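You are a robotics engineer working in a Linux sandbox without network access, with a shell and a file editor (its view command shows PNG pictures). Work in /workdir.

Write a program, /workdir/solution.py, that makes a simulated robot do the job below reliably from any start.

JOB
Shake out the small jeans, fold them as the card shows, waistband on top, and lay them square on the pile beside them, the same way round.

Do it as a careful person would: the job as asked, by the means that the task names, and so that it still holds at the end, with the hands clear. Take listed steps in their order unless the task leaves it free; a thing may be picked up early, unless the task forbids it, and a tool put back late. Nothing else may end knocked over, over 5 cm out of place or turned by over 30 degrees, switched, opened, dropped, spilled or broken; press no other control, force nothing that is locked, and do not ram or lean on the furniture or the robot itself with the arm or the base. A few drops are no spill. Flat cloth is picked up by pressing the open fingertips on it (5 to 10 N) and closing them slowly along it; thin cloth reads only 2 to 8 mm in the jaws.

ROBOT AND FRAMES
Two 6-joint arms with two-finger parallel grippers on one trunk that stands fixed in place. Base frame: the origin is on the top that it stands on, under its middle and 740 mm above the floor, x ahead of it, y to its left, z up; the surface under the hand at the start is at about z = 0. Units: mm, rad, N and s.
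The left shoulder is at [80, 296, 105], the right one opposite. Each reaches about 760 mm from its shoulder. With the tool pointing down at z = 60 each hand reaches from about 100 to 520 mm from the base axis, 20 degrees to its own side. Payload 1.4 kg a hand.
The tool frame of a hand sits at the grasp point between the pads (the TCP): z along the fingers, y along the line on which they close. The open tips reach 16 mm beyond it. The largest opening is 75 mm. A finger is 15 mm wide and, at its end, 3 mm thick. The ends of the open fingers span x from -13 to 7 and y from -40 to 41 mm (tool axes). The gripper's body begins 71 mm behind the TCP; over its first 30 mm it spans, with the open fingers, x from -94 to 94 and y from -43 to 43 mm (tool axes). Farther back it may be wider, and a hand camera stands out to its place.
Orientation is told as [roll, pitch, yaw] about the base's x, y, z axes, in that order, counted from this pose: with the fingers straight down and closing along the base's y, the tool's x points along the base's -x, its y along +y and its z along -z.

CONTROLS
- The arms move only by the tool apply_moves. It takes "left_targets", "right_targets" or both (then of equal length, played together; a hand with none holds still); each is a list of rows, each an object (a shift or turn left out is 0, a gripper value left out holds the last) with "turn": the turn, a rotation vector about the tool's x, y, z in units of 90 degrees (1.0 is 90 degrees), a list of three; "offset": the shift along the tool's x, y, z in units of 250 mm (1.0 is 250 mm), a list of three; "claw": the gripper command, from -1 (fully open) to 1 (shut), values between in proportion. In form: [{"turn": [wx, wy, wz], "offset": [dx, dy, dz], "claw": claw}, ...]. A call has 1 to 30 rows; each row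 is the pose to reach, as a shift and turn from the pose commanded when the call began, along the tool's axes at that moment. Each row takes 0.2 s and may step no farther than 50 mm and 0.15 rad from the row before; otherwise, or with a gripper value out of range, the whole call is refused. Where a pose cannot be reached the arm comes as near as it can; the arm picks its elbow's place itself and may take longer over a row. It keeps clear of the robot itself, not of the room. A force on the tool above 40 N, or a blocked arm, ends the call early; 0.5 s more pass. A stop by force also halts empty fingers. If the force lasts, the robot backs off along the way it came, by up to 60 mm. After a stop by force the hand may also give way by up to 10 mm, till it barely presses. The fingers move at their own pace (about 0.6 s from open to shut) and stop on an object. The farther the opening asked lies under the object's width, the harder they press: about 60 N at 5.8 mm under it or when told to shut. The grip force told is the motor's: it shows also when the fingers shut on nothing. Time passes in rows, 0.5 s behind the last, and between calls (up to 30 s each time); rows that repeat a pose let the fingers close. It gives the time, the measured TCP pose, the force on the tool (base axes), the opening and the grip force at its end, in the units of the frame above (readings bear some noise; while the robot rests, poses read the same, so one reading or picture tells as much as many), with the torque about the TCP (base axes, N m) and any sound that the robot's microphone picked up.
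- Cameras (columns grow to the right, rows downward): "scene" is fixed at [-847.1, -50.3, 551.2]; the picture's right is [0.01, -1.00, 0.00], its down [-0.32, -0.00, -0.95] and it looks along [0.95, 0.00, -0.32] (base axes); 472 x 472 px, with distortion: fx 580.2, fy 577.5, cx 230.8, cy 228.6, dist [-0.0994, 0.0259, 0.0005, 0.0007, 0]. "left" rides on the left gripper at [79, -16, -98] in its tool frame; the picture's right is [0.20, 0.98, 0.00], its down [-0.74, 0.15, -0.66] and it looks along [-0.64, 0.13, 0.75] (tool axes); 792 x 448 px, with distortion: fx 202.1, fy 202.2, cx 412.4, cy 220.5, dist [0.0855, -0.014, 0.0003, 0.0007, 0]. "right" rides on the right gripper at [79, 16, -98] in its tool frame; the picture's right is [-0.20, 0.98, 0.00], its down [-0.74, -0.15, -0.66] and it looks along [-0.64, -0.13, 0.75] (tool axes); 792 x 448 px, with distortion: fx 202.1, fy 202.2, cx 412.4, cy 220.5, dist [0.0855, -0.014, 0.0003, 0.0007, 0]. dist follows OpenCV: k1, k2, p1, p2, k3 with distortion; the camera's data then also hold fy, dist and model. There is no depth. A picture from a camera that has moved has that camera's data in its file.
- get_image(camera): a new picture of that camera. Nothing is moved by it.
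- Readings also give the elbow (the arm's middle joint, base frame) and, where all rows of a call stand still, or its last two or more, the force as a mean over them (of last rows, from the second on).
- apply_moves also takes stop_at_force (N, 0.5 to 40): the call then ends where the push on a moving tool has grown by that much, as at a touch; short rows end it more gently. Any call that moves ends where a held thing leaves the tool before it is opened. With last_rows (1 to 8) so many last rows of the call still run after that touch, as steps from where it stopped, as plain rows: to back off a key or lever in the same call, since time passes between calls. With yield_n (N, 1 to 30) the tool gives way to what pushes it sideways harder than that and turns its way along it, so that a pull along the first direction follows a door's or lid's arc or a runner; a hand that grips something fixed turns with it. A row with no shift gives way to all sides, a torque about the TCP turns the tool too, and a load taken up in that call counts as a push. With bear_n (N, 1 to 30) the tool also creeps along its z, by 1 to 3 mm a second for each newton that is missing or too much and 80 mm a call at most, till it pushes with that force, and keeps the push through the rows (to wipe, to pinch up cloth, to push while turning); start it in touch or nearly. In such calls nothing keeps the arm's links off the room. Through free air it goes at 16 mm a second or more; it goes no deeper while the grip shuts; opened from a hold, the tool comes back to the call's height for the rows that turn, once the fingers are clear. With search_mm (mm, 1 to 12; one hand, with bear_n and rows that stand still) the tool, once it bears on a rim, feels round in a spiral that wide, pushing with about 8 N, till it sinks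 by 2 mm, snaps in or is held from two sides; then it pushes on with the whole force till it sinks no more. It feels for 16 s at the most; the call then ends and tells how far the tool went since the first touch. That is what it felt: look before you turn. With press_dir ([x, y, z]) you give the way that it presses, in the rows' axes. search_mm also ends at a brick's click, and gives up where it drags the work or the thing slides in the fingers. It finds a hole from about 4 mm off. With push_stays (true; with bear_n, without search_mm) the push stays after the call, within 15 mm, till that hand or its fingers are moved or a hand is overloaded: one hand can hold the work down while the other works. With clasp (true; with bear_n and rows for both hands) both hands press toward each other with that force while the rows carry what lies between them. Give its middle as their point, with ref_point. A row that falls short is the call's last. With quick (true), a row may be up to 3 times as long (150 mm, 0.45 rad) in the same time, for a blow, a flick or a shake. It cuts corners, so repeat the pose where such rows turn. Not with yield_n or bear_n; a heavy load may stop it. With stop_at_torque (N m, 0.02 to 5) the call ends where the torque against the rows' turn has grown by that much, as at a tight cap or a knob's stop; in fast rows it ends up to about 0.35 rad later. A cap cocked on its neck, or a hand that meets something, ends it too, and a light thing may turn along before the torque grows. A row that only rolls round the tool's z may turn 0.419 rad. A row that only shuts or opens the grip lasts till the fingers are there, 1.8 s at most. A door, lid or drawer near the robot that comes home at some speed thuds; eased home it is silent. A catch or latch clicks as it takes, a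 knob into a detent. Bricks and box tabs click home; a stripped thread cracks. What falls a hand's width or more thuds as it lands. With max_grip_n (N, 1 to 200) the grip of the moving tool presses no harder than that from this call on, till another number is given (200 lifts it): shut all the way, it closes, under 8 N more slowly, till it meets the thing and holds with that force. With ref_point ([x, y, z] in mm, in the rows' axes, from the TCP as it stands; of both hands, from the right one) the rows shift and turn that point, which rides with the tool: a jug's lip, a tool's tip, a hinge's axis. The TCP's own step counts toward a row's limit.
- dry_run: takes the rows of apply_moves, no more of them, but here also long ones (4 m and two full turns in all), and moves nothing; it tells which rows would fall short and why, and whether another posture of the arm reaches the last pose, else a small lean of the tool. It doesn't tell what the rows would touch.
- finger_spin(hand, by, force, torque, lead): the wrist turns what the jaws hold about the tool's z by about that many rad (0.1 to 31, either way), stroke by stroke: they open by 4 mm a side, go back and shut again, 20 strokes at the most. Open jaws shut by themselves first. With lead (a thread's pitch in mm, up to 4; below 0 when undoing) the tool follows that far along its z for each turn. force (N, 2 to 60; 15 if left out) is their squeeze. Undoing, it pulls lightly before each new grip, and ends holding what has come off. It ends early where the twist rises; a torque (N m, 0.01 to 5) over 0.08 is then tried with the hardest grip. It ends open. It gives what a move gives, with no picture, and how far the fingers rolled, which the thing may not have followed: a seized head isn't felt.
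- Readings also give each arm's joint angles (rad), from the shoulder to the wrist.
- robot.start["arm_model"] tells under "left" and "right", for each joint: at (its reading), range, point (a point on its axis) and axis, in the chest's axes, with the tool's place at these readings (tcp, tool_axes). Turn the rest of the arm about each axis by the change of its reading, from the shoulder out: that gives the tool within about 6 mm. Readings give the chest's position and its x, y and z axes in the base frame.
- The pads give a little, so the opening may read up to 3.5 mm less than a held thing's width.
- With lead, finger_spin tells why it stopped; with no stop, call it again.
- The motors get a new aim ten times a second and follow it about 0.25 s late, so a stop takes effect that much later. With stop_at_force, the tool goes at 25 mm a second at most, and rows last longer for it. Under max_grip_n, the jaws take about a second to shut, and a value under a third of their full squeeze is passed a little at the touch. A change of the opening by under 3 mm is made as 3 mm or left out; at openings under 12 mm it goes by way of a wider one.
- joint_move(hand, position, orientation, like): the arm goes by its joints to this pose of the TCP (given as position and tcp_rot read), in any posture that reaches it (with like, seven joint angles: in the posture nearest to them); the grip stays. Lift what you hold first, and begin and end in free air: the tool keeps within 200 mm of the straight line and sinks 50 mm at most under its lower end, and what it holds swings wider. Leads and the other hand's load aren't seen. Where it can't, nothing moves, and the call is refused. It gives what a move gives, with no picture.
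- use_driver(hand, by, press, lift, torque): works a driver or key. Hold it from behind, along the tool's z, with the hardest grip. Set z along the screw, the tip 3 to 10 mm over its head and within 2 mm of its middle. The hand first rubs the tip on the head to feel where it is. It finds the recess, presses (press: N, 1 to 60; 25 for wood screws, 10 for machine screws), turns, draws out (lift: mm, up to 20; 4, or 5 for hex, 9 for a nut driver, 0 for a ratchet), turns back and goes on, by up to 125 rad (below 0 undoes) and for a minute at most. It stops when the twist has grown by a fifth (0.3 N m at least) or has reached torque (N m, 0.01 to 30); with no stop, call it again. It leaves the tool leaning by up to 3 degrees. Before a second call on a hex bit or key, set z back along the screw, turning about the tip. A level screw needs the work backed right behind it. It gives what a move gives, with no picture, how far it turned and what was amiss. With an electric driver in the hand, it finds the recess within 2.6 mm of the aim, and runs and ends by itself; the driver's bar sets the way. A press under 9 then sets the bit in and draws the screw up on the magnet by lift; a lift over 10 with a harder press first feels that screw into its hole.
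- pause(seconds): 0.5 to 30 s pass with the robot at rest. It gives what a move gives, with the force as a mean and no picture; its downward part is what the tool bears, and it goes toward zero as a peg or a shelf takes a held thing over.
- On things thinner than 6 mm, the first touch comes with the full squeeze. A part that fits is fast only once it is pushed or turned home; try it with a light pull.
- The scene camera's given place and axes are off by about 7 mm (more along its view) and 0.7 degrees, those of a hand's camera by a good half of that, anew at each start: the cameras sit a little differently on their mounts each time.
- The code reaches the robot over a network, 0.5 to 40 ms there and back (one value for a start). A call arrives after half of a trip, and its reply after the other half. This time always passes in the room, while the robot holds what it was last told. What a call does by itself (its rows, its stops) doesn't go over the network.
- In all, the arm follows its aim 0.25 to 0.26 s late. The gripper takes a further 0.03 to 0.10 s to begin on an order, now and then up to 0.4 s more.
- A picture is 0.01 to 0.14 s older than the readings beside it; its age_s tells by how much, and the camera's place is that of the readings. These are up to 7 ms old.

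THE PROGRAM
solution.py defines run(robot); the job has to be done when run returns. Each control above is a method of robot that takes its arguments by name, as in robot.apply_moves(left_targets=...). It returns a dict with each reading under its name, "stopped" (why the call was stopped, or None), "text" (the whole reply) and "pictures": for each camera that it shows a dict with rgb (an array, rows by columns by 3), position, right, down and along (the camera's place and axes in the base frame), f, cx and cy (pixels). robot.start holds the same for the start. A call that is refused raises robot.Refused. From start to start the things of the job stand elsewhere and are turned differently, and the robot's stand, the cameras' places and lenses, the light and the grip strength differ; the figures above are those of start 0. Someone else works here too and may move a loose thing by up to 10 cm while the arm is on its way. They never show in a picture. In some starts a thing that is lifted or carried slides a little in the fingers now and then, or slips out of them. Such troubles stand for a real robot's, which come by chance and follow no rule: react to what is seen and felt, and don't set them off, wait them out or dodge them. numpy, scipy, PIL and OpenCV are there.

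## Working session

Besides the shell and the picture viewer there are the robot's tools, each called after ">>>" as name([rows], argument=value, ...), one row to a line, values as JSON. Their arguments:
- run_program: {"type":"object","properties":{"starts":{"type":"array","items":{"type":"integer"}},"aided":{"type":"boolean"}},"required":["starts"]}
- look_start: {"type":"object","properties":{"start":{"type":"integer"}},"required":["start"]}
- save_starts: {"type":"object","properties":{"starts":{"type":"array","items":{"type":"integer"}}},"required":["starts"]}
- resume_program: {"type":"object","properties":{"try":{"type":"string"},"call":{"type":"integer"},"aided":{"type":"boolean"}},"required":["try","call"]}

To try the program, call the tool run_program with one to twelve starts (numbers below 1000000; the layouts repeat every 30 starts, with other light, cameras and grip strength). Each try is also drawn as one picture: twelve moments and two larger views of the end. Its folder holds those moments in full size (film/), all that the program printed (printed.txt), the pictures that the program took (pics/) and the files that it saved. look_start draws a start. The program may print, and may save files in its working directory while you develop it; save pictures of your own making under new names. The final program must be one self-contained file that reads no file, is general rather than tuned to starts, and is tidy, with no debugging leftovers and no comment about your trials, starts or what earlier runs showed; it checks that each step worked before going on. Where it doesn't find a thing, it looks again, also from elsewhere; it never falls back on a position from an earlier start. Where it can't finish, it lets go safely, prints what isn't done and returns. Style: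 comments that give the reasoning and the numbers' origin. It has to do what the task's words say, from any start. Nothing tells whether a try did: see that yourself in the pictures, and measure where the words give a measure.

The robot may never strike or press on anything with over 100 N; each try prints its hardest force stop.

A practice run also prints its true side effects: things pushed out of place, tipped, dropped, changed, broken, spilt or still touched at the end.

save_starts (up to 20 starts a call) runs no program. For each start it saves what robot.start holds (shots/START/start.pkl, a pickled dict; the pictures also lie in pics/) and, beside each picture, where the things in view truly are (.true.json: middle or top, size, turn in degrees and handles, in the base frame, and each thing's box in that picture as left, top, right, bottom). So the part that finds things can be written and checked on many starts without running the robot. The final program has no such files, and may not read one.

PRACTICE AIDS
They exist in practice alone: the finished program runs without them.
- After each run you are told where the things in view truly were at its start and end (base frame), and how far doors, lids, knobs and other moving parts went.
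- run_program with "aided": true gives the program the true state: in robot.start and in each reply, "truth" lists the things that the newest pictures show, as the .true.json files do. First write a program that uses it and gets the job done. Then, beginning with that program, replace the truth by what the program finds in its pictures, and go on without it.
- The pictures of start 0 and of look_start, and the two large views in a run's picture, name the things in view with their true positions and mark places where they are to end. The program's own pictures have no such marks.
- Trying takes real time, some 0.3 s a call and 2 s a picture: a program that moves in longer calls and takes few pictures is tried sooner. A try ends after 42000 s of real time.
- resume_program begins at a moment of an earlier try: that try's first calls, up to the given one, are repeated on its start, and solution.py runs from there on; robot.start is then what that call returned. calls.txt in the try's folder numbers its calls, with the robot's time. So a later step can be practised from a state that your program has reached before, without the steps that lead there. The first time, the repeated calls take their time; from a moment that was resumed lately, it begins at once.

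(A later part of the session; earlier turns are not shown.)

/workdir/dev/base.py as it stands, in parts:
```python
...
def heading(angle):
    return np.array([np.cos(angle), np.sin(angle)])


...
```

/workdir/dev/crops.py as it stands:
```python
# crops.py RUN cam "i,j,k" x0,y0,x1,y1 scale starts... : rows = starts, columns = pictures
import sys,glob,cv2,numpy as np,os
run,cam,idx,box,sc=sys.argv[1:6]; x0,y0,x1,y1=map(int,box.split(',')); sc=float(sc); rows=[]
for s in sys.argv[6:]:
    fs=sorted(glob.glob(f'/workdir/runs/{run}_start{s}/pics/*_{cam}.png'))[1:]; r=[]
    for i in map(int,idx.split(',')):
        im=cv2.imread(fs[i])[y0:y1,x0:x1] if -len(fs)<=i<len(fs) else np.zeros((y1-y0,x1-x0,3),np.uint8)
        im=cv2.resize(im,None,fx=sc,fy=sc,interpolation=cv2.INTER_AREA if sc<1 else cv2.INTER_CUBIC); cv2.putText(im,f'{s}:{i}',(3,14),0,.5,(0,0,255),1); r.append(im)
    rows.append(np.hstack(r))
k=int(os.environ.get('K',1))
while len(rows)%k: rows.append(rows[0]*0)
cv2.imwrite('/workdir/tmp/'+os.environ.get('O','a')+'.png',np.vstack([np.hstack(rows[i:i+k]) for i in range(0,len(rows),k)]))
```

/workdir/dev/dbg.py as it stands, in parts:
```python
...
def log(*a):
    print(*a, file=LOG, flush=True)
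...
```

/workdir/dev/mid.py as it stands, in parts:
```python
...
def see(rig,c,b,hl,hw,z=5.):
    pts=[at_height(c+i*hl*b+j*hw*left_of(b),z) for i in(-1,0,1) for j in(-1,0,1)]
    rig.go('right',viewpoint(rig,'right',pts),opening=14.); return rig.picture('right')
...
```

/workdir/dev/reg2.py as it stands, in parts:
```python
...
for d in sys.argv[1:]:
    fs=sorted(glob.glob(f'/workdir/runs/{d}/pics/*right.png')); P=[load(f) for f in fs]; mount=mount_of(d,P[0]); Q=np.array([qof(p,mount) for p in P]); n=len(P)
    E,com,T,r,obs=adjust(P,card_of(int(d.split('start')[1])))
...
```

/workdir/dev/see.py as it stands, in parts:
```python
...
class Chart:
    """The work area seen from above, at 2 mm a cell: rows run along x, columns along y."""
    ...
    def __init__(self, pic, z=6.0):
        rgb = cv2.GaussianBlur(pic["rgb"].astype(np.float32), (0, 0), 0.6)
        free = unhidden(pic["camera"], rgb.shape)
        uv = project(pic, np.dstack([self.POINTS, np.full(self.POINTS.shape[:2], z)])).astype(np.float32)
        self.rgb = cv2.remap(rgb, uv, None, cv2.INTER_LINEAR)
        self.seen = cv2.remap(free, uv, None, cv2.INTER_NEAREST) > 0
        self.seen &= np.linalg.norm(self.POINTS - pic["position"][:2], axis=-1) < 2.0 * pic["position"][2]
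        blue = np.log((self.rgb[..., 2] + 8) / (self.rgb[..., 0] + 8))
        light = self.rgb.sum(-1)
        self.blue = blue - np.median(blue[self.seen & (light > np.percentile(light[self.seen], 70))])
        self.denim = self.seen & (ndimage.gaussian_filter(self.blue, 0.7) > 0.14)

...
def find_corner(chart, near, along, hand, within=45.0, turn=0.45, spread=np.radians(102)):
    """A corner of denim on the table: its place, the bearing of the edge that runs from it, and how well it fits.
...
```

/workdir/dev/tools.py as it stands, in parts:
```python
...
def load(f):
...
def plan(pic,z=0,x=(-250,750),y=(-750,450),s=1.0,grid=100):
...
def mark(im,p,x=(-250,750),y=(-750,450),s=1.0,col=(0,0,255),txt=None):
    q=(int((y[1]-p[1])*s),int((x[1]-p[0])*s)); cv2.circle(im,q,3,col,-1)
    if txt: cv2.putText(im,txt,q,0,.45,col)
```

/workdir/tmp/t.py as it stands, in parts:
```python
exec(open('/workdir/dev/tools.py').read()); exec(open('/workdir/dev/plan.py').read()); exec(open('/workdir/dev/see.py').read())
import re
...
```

```bash
cd /workdir; for s in 8 42 78 112 144 175 190 210 248 282 318 352; do echo "== $s"; grep -E "^(LAY|CORNER|OVER|HALVED|HELD|Z 0 hang)" runs/020_start$s/log.txt | cut -c1-200; done
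```

```text
== 8
HELD 7.3 err [-0.4  6.4 -1.3]
HELD B 3.6 err [ 4.4 -2.1 -0.5] tilt 6.6
LAY 217.0 [[450, -76, 23], [461, -78, 27], [419, 134, 4], [441, 18, 6]] 0.4
CORNER [419, 140, 0] -133.0 0.66
OVER [[410, 119, 15], [423, 120, 21], [424, 159, 12], [444, 48, 10]] aim [413, 118, 12]
HALVED 56.0 -7.0 [[437, 115, 35], [421, 168, 9], [449, 53, 3]]
CORNER [423, 178, 0] -121.0 0.85
HELD both 3.6 err [ 7.7 -1.6 -3.4] tilt 17.8
Z 0 hang tip [-180, 3, 593] [[-120, -30, -19], [-206, -49, -73], [-109, 52, 408], [-176, 2, 609], [-139, 16, 490]] [[-144, -57], [-274, -28], [-246, 100], [-109, 52]] 611.0
== 42
HELD 6.8 err [ 0.2  3.3 -3.2]
HELD B 3.0 err [ 7.1 -1.9 -2.1] tilt 5.3
LAY 203.0 [[451, -93, 24], [462, -95, 30], [407, 98, 3], [439, 11, 17]] 0.38
CORNER [424, 107, 0] -131.0 0.73
OVER [[399, 86, 15], [412, 88, 23], [407, 98, 2], [431, 33, 31]] aim [400, 83, 12]
HALVED 190.0 1.0 [[436, -95, 5], [407, 93, 2], [434, 18, 13]]
CORNER [432, 83, 0] -134.0 0.69
HELD both 7.2 err [-9.3  3.7 -0.5] tilt 26.6
Z 0 hang tip [-181, -1, 597] [[-129, 53, -3], [-194, -75, -52], [-100, 79, 495], [-181, 14, 611], [-165, 46, 582]] [[-127, -112], [-255, -26], [-211, 80], [-100, 79]] 619.0
== 78
HELD 7.4 err [-2.8  1.9 -5. ]
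HELD B 5.4 err [ 7.9  0.6 -3.8] tilt 7.0
LAY 213.0 [[453, -75, 21], [456, -78, 35], [430, 132, 7], [444, 14, 8]] 0.42
CORNER [429, 130, 0] -136.0 0.56
OVER [[421, 116, 12], [429, 120, 29], [433, 148, 11], [444, 47, 18]] aim [423, 116, 12]
HALVED 36.0 -3.0 [[443, 115, 42], [434, 150, 7], [444, 34, 11]]
CORNER [434, 156, 0] -127.0 0.8
HELD both 3.0 err [13.5 -3.1 -6.4] tilt 22.2
Z 0 hang tip [-182, 4, 591] [[-167, -62, -19], [-209, 25, -70], [-180, 129, 423], [-197, 9, 608], [-183, 76, 504]] [[-256, -54], [-250, 88], [-180, 129], [-136, -36]] 611.0
== 112
HELD 8.9 err [-1.7  5.9 -0.2]
HELD B 5.3 err [ 6.1 -0.9  1.2] tilt 7.6
LAY 172.0 [[451, -93, 24], [455, -98, 35], [438, 71, 2], [457, -3, 10]] 0.43
CORNER [462, 89, 0] -144.0 0.56
LAY 194.0 [[450, -95, 24], [453, -100, 36], [429, 89, 1], [449, 8, 7]] 0.4
CORNER [448, 97, 0] -145.0 0.58
OVER [[422, 74, 15], [429, 79, 29], [428, 91, 1], [453, 31, 3]] aim [422, 73, 12]
HALVED 176.0 7.0 [[448, -86, 3], [427, 89, 2], [452, 26, 5]]
CORNER [452, 119, 0] -135.0 0.74
HELD both 3.6 err [-12.1   2.9  -1. ] tilt 23.2
Z 0 hang tip [-180, -1, 597] [[-163, -91, -22], [-204, 58, -72], [-288, 93, 457], [-210, 22, 583], [-235, 79, 473]] [[-151, -85], [-291, -41], [-272, 104], [-130, 47]] 609.0
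== 144
HELD 7.1 err [-1.2  3.  -2.1]
HELD B 5.0 err [ 6.1 -0.5 -0.2] tilt 5.9
LAY 207.0 [[450, -76, 23], [458, -75, 26], [391, 120, 7], [429, 27, 18]] 0.36
CORNER [404, 124, 0] -127.0 0.77
OVER [[384, 104, 15], [398, 108, 22], [394, 121, 1], [416, 47, 34]] aim [384, 104, 12]
HALVED 198.0 -0.0 [[426, -75, 5], [395, 120, 1], [422, 37, 18]]
CORNER [405, 142, 0] -123.0 0.71
HELD both 3.8 err [ 5.6  1.4 -2.7] tilt 14.5
Z 0 hang tip [-180, -2, 595] [[-125, 46, -13], [-203, 8, -74], [-89, 38, 427], [-168, 13, 596], [-134, 11, 474]] [[-187, -83], [-286, 6], [-213, 93], [-89, 38]] 612.0
== 175
HELD 7.5 err [-0.7  5.  -2.1]
HELD B 5.1 err [ 4.8 -1.4 -1.6] tilt 5.8
LAY 197.0 [[450, -93, 25], [461, -95, 32], [430, 98, 2], [450, 6, 13]] 0.38
CORNER [446, 107, 0] -142.0 0.61
OVER [[421, 81, 15], [433, 87, 24], [430, 98, 2], [450, 23, 11]] aim [423, 82, 12]
HALVED 182.0 5.0 [[453, -82, 2], [429, 98, 2], [450, 23, 5]]
CORNER [446, 126, 0] -133.0 0.78
HELD both 8.5 err [-11.1   5.   -3.5] tilt 27.1
Z 0 hang tip [-180, -2, 596] [[-141, -89, -20], [-177, -23, -65], [-197, 111, 445], [-167, 21, 595], [-157, 52, 473]] [[-201, -82], [-272, 45], [-197, 111], [-117, -22]] 614.0
== 190
HELD 6.2 err [-0.7  4.5  0.1]
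HELD B 3.8 err [ 6.8 -2.  -1.9] tilt 7.3
LAY 208.0 [[451, -74, 23], [457, -79, 35], [426, 124, 5], [442, 13, 11]] 0.42
CORNER [434, 126, 0] -137.0 0.79
OVER [[419, 107, 16], [428, 114, 29], [429, 147, 7], [440, 38, 15]] aim [419, 109, 12]
HALVED 78.0 -18.0 [[458, 76, 35], [428, 151, 5], [439, 30, 2]]
CORNER [432, 158, 0] -128.0 0.9
HELD both 3.0 err [10.6 -3.2 -4.7] tilt 21.9
Z 0 hang tip [-180, -3, 597] [[-209, -96, -14], [-185, -2, -75], [-95, -36, 413], [-172, -9, 605], [-145, -33, 486]] [[-209, -96], [-270, 44], [-151, 94], [-95, -36]] 609.0
== 210
HELD 7.0 err [ 0.1  2.5 -3.1]
HELD B 5.3 err [ 8.  -2.4 -1.6] tilt 7.0
LAY 194.0 [[452, -95, 24], [457, -100, 39], [441, 90, 2], [450, -4, 10]] 0.41
CORNER [458, 98, 0] -145.0 0.75
OVER [[433, 74, 15], [441, 82, 31], [441, 90, 2], [455, 18, 18]] aim [434, 74, 12]
HALVED 180.0 16.0 [[452, -90, 3], [440, 91, 2], [456, 15, 7]]
CORNER [456, 119, 0] -134.0 0.77
HELD both 3.1 err [-10.8   2.2  -4.2] tilt 23.3
Z 0 hang tip [-179, 0, 595] [[-115, -82, -11], [-199, 37, -75], [-276, 82, 455], [-203, 15, 595], [-227, 60, 480]] [[-114, -88], [-267, -51], [-276, 82], [-105, 3]] 617.0
== 248
HELD 7.7 err [ 0.6  4.5 -5. ]
HELD B 3.8 err [ 6.8 -2.1 -3.4] tilt 5.6
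LAY 198.0 [[452, -74, 23], [465, -77, 31], [421, 114, 3], [445, 21, 16]] 0.37
CORNER [417, 125, 0] -136.0 0.54
OVER [[412, 97, 21], [426, 100, 30], [421, 114, 2], [445, 43, 25]] aim [414, 98, 18]
HALVED 184.0 -2.0 [[452, -67, 2], [421, 114, 2], [445, 37, 13]]
CORNER [444, 104, 0] -138.0 0.68
HELD both 5.9 err [10.1 -0.4 -2.9] tilt 22.3
Z 0 hang tip [-179, 2, 593] [[-124, 23, -8], [-225, -20, -56], [-267, 63, 485], [-178, 13, 613], [-223, 28, 574]] [[-242, -76], [-267, 63], [-131, 71], [-182, -91]] 619.0
== 282
HELD 7.0 err [-0.3  4.3 -1.4]
HELD B 4.2 err [ 4.8 -1.3 -0.7] tilt 6.0
LAY 216.0 [[451, -95, 23], [462, -96, 29], [421, 115, 8], [443, -1, 10]] 0.41
CORNER [426, 112, 0] -131.0 0.63
OVER [[415, 98, 19], [427, 102, 25], [427, 129, 13], [441, 19, 14]] aim [415, 99, 18]
HALVED 59.0 -14.0 [[450, 76, 40], [427, 132, 10], [438, 13, 3]]
CORNER [426, 141, 0] -126.0 0.74
HELD both 3.2 err [-12.8   2.6  -2.5] tilt 27.4
Z 0 hang tip [-179, -1, 596] [[-124, -56, -9], [-197, 3, -75], [-96, 37, 414], [-176, 4, 615], [-134, 17, 501]] [[-124, -56], [-276, -24], [-234, 90], [-96, 37]] 615.0
== 318
HELD 5.6 err [-1.5  1.4 -2.1]
HELD B 4.5 err [ 5.9 -0.9 -1.5] tilt 7.3
LAY 181.0 [[450, -74, 24], [451, -79, 36], [424, 96, 2], [446, 16, 14]] 0.38
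CORNER [452, 110, 0] -138.0 0.76
OVER [[418, 80, 20], [424, 87, 36], [424, 96, 2], [446, 35, 17]] aim [418, 80, 18]
HALVED 168.0 2.0 [[449, -69, 7], [424, 98, 2], [449, 36, 6]]
CORNER [455, 123, 0] -139.0 0.75
HELD both 3.1 err [11.  -3.6 -4.9] tilt 22.5
Z 0 hang tip [-181, -1, 596] [[-124, -36, -29], [-237, -80, -55], [-289, -71, 457], [-211, -4, 579], [-258, -28, 464]] [[-157, -95], [-289, -71], [-218, 73], [-112, 18]] 607.0
== 352
HELD 6.8 err [ 0.4  5.6 -0.4]
HELD B 5.6 err [ 6.4 -0.6  0.9] tilt 7.1
LAY 182.0 [[451, -94, 23], [452, -98, 35], [433, 80, 2], [453, -4, 12]] 0.4
CORNER [455, 86, 0] -146.0 0.59
OVER [[426, 64, 20], [431, 74, 34], [433, 81, 2], [451, 13, 5]] aim [427, 64, 18]
HALVED 176.0 11.0 [[450, -89, 3], [433, 86, 2], [455, 18, 4]]
CORNER [454, 112, 0] -134.0 0.76
HELD both 3.6 err [-13.7   3.2  -1.4] tilt 24.6
Z 0 hang tip [-179, -2, 597] [[-124, -59, -21], [-209, 40, -68], [-315, 39, 463], [-207, 15, 591], [-250, 52, 479]] [[-226, -76], [-315, 39], [-210, 115], [-112, -55]] 612.0
```

```bash
cd /workdir; grep -n "pic\|HELD\|OVER\|HALVED\|LAY" runs/020_start8/log.txt | cut -c1-60 | head -70; ls runs/020_start8/pics | grep png | tr '\n' ' '
```

```text
3:3 pic right {'top_z': 74, 'own_corners': [[230, -415, 10],
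5:5 pic right {'top_z': 74, 'own_corners': [[230, -415, 10],
7:7 pic right {'top_z': 74, 'own_corners': [[230, -415, 10],
9:9 pic right {'top_z': 74, 'own_corners': [[230, -415, 10],
13:12 pic left {'top_z': 74, 'own_corners': [[230, -415, 10]
15:14 pic left {'top_z': 74, 'own_corners': [[230, -415, 10]
17:16 pic left {'top_z': 74, 'own_corners': [[230, -415, 10]
19:18 pic left {'top_z': 74, 'own_corners': [[230, -415, 10]
28:HELD 7.3 err [-0.4  6.4 -1.3]
35:27 pic right {'top_z': 72, 'own_corners': [[230, -415, 9]
42:31 pic right {'top_z': 72, 'own_corners': [[230, -415, 9]
44:HELD B 3.6 err [ 4.4 -2.1 -0.5] tilt 6.6
45:33 pic right {'top_z': 71, 'own_corners': [[230, -415, 9]
48:36 pic scene {'top_z': 650, 'own_corners': [[118, -93, 6]
53:39 pic left {'top_z': 61, 'own_corners': [[119, -89, 5], 
54:LAY 217.0 [[450, -76, 23], [461, -78, 27], [419, 134, 4],
58:41 pic right {'top_z': 117, 'own_corners': [[119, -89, 5]
60:43 pic right {'top_z': 56, 'own_corners': [[119, -89, 5],
62:45 pic right {'top_z': 55, 'own_corners': [[119, -89, 5],
63:OVER [[410, 119, 15], [423, 120, 21], [424, 159, 12], [44
67:48 pic right {'top_z': 56, 'own_corners': [[119, -89, 5],
68:HALVED 56.0 -7.0 [[437, 115, 35], [421, 168, 9], [449, 53
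76:53 pic right {'top_z': 56, 'own_corners': [[119, -89, 5],
78:HELD both 3.6 err [ 7.7 -1.6 -3.4] tilt 17.8
79:55 pic right {'top_z': 57, 'own_corners': [[119, -89, 5],
84:59 pic scene {'top_z': 659, 'own_corners': [[314, -164, 2
85:60 pic left {'top_z': 659, 'own_corners': [[314, -164, 29
89:63 pic left {'top_z': 688, 'own_corners': [[423, -580, 58
92:65 pic left {'top_z': 571, 'own_corners': [[416, -602, 13
95:67 pic left {'top_z': 329, 'own_corners': [[416, -602, 14
98:69 pic left {'top_z': 153, 'own_corners': [[416, -602, 14
100:70 pic right {'top_z': 153, 'own_corners': [[416, -602, 
104:73 pic left {'top_z': 685, 'own_corners': [[454, -610, 5
107:75 pic left {'top_z': 574, 'own_corners': [[435, -603, 3
110:77 pic left {'top_z': 327, 'own_corners': [[436, -605, 2
113:79 pic left {'top_z': 146, 'own_corners': [[436, -605, 2
115:80 pic right {'top_z': 146, 'own_corners': [[436, -605, 
118:83 pic left {'top_z': 150, 'own_corners': [[436, -605, 2
122:85 pic right {'top_z': 150, 'own_corners': [[436, -605, 
123:86 pic scene {'top_z': 150, 'own_corners': [[436, -605, 
000_left.png 000_right.png 000_scene.png 004_right.png 007_right.png 009_right.png 012_right.png 016_left.png 018_left.png 020_left.png 023_left.png 036_right.png 041_right.png 043_right.png 047_scene.png 051_left.png 053_right.png 055_right.png 057_right.png 061_right.png 067_right.png 069_right.png 075_scene.png 076_left.png 079_left.png 082_left.png 084_left.png 086_left.png 087_right.png 091_left.png 093_left.png 095_left.png 098_left.png 099_right.png 102_left.png 104_right.png 105_scene.png 
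```

View /workdir/runs/020_start8/film.png

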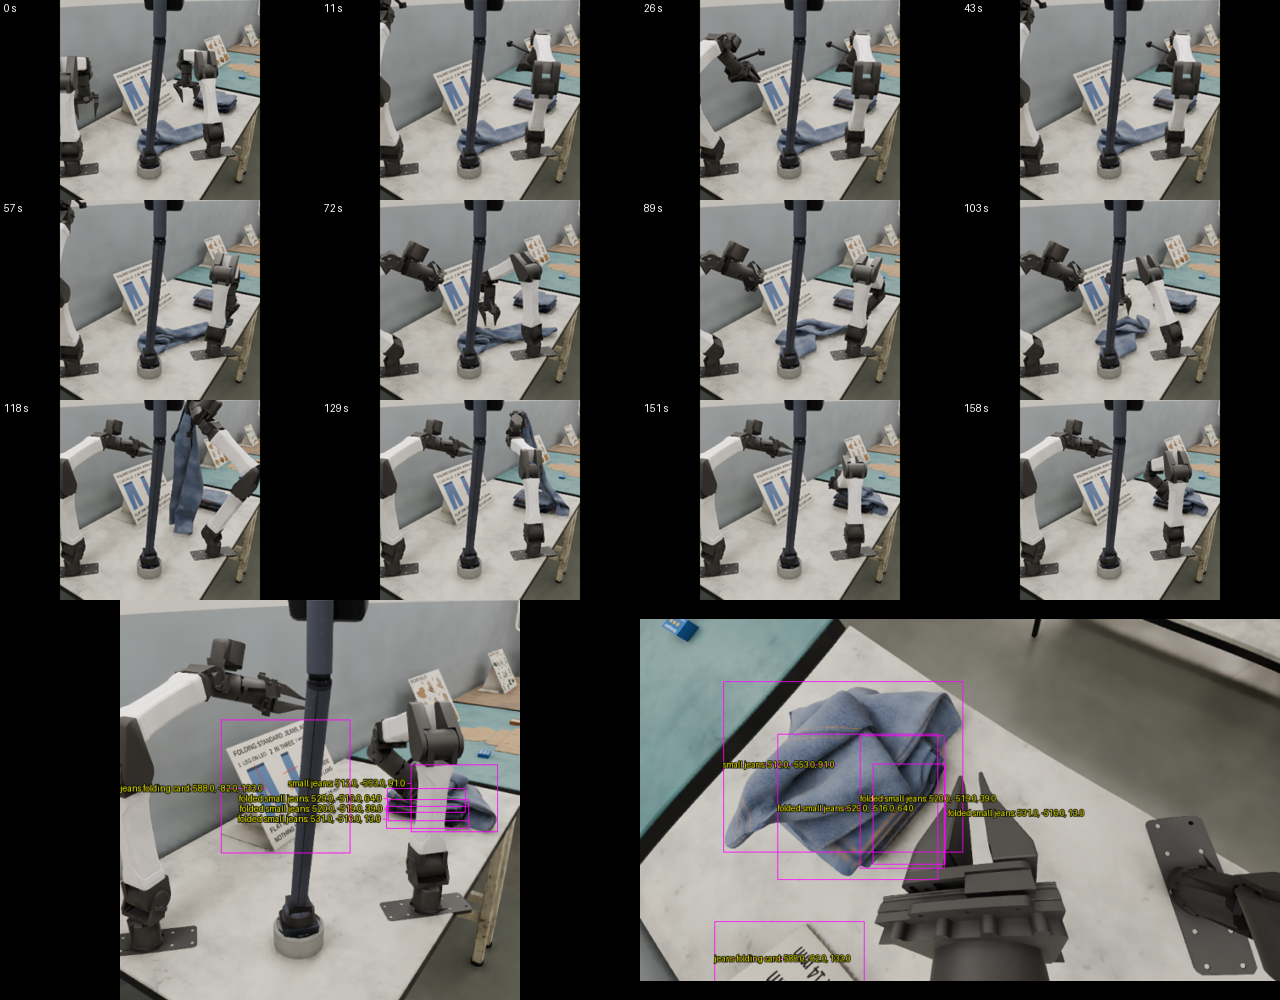

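```bash
cd /workdir; K=1 python3 dev/crops.py 020 right "7,9,10" 150,0,700,380 0.8 8 78 42 175; O=b K=4 S=0.9 B=100,520,-470,0 python3 dev/grid.py 020 10 8 78 190 282 42 144 175 248
```

```text
(no output)
```

View /workdir/tmp/a.png

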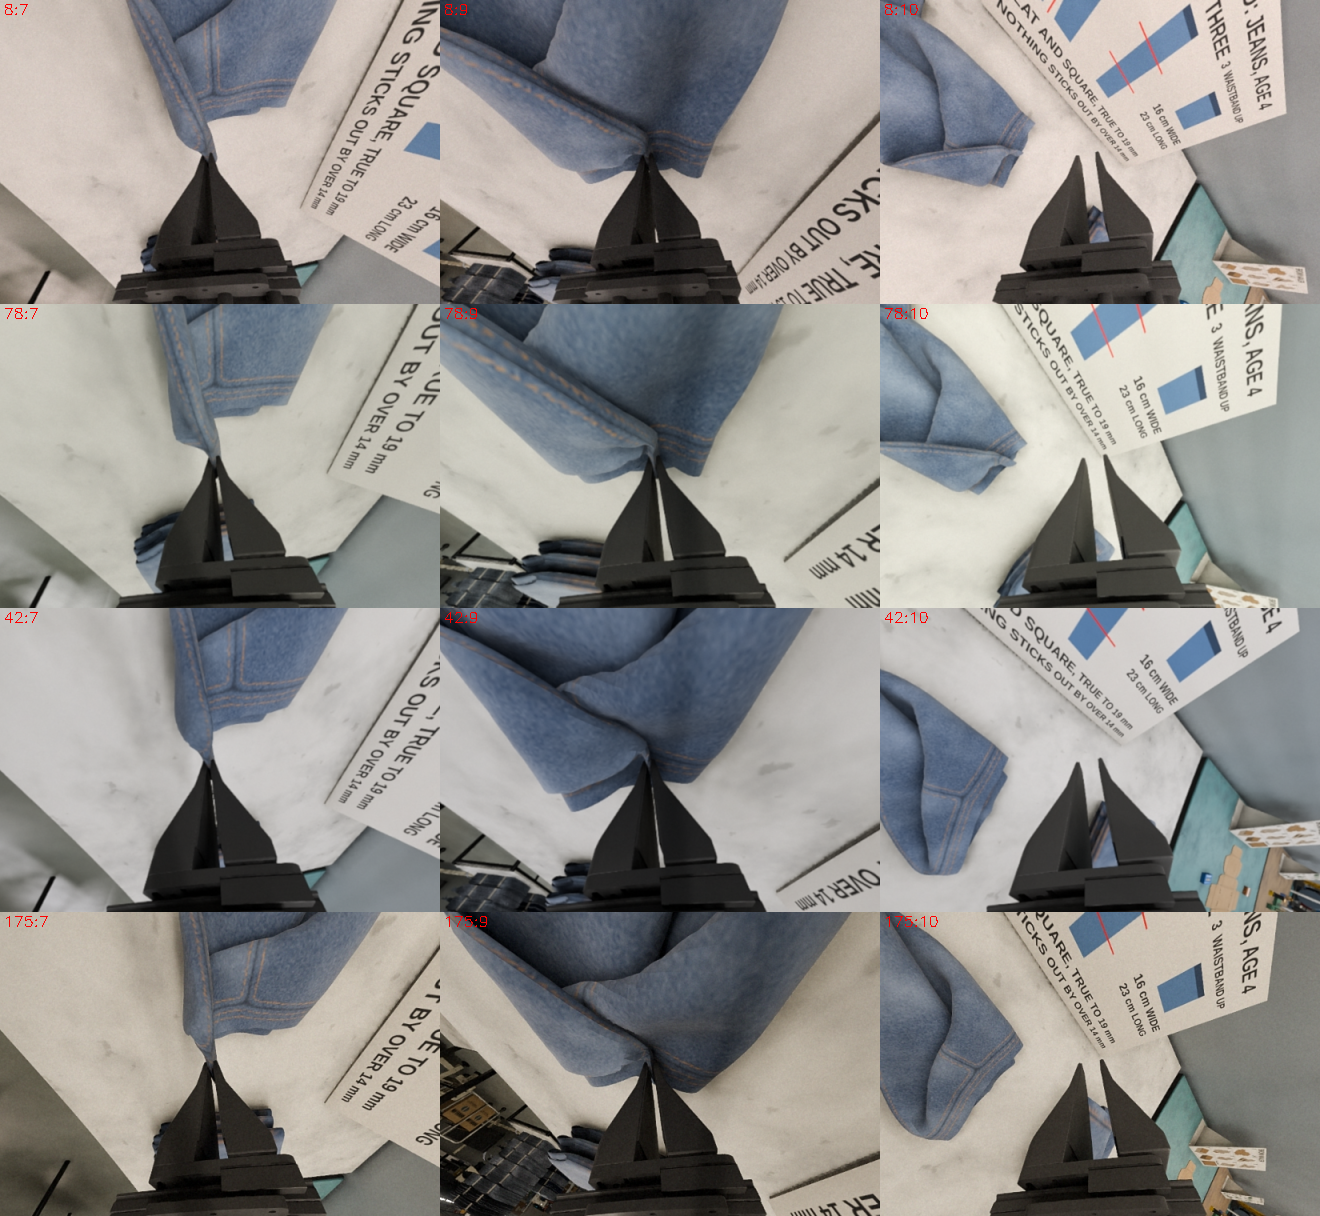

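View /workdir/tmp/b.png

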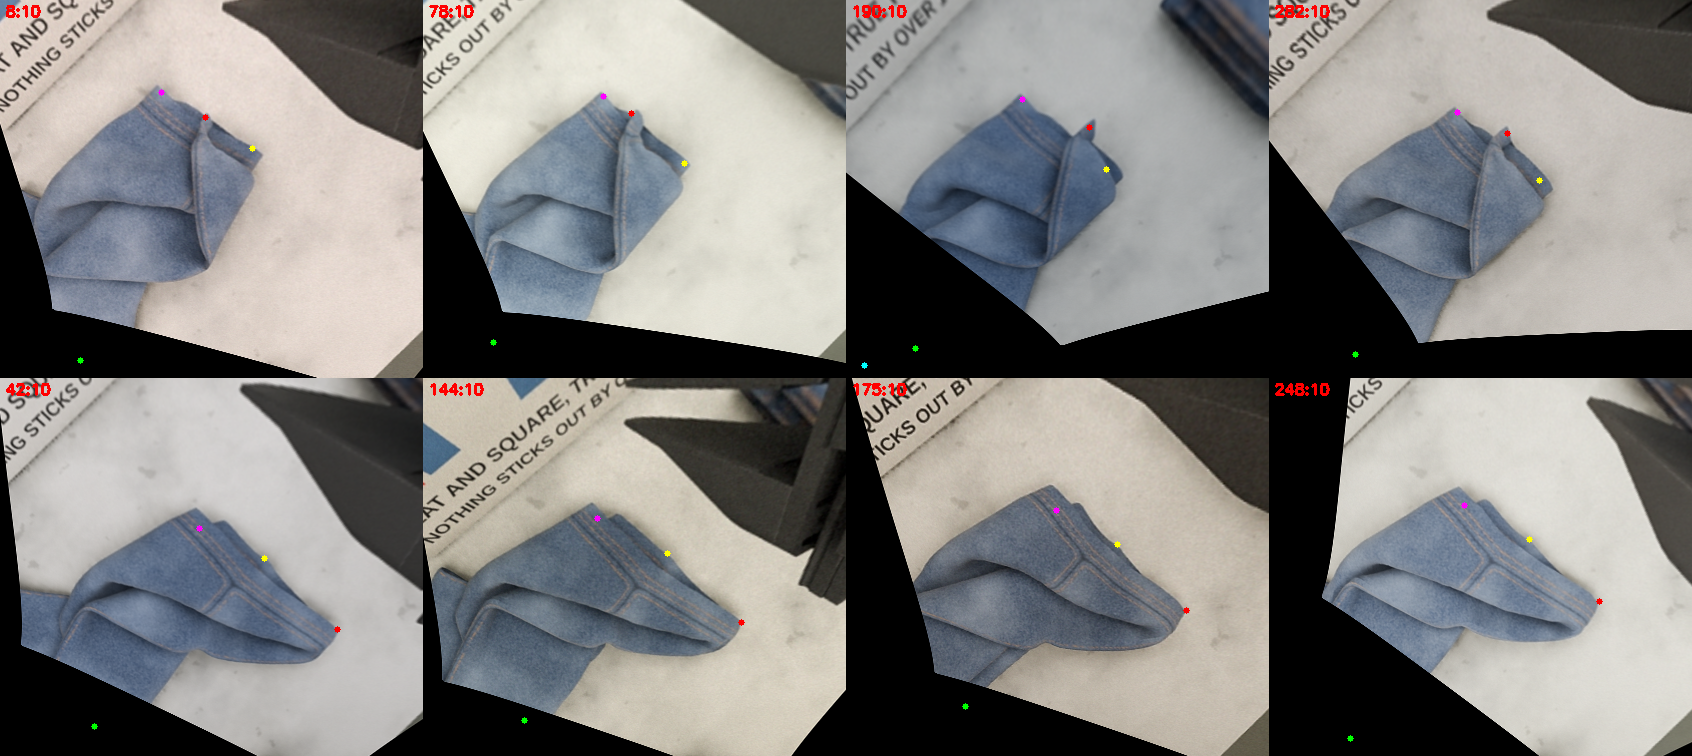

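```bash
cd /workdir
cat > tmp/v.py <<'E'
exec(open('/workdir/dev/tools.py').read()); exec(open('/workdir/dev/see.py').read())
U=heading(-np.pi/4);V=heading(np.pi/4); rows=[]
for s in (8,78,190,42,175,210,248,352):
    d=f'/workdir/runs/020_start{s}'; fs=[f for f in sorted(glob.glob(d+'/pics/*right.png')) if '/000_' not in f]; L=[l for l in open(d+'/log.txt') if 'pic right' in l]; ims=[]
    for k in (7,8,9):
        p=load(fs[k]); t=eval(L[k][L[k].index('{'):]); B,A=np.array(t['own_corners'][2:]); ch=Chart(p,7.); c,az,fit=find_corner(ch,420*U+120*V,np.radians(-126),-1)
        print(s,k,round(c@U),round(c@V),np.degrees(az).round(),fit.round(2),'truth',round(A[:2]@U),round(A[:2]@V),A[2],p['position'].round())
        X,Y=(290,460),(-300,-130); im=plan(p,7,X,Y,1.6,0); mark(im,c,X,Y,1.6,(0,255,0)); mark(im,A,X,Y,1.6,(255,0,255)); mark(im,B,X,Y,1.6,(0,0,255)); ims.append(im)
    rows.append(np.hstack(ims))
cv2.imwrite('/workdir/tmp/a.png',np.hstack([np.vstack(rows[:4]),np.vstack(rows[4:])]))
E
python3 tmp/v.py
```

```text
8 7 429 155 -132.0 0.82 truth 421 139 5 [ 251. -247.  225.]
8 8 432 169 -131.0 0.55 truth 424 159 5 [ 327. -137.  151.]
8 9 412 172 -134.0 0.51 truth 424 159 12 [ 334. -128.  131.]
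78 7 434 151 -128.0 0.74 truth 431 135 6 [ 256. -261.  219.]
78 8 436 159 -131.0 0.67 truth 433 149 5 [ 335. -153.  146.]
78 9 436 157 -133.0 0.49 truth 433 148 11 [ 338. -145.  123.]
190 7 433 145 -128.0 0.75 truth 426 127 2 [ 255. -246.  225.]
190 8 434 154 -128.0 0.62 truth 428 145 3 [ 335. -132.  141.]
190 9 416 155 -137.0 0.52 truth 429 147 7 [ 341. -124.  119.]
42 7 419 126 -122.0 0.66 truth 407 98 2 [ 231. -267.  216.]
42 8 408 135 -134.0 0.53 truth 407 98 2 [ 297. -158.  142.]
42 9 395 138 -138.0 0.55 truth 407 98 2 [ 302. -151.  123.]
175 7 449 125 -132.0 0.69 truth 430 98 2 [ 243. -269.  223.]
175 8 428 137 -134.0 0.57 truth 430 98 2 [ 324. -158.  140.]
175 9 422 134 -151.0 0.56 truth 430 98 2 [ 329. -149.  117.]
210 7 460 116 -134.0 0.7 truth 441 90 2 [ 234. -285.  218.]
210 8 443 125 -144.0 0.56 truth 441 90 2 [ 324. -170.  136.]
210 9 431 132 -144.0 0.57 truth 441 90 2 [ 330. -161.  114.]
248 7 436 137 -128.0 0.65 truth 421 114 2 [ 252. -250.  217.]
248 8 414 150 -135.0 0.58 truth 421 114 2 [ 326. -136.  136.]
248 9 404 154 -136.0 0.57 truth 421 114 2 [ 332. -128.  119.]
352 7 458 109 -136.0 0.67 truth 433 81 2 [ 225. -284.  219.]
352 8 444 116 -150.0 0.57 truth 433 81 2 [ 308. -168.  137.]
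352 9 436 119 -156.0 0.61 truth 433 81 2 [ 314. -161.  121.]
```

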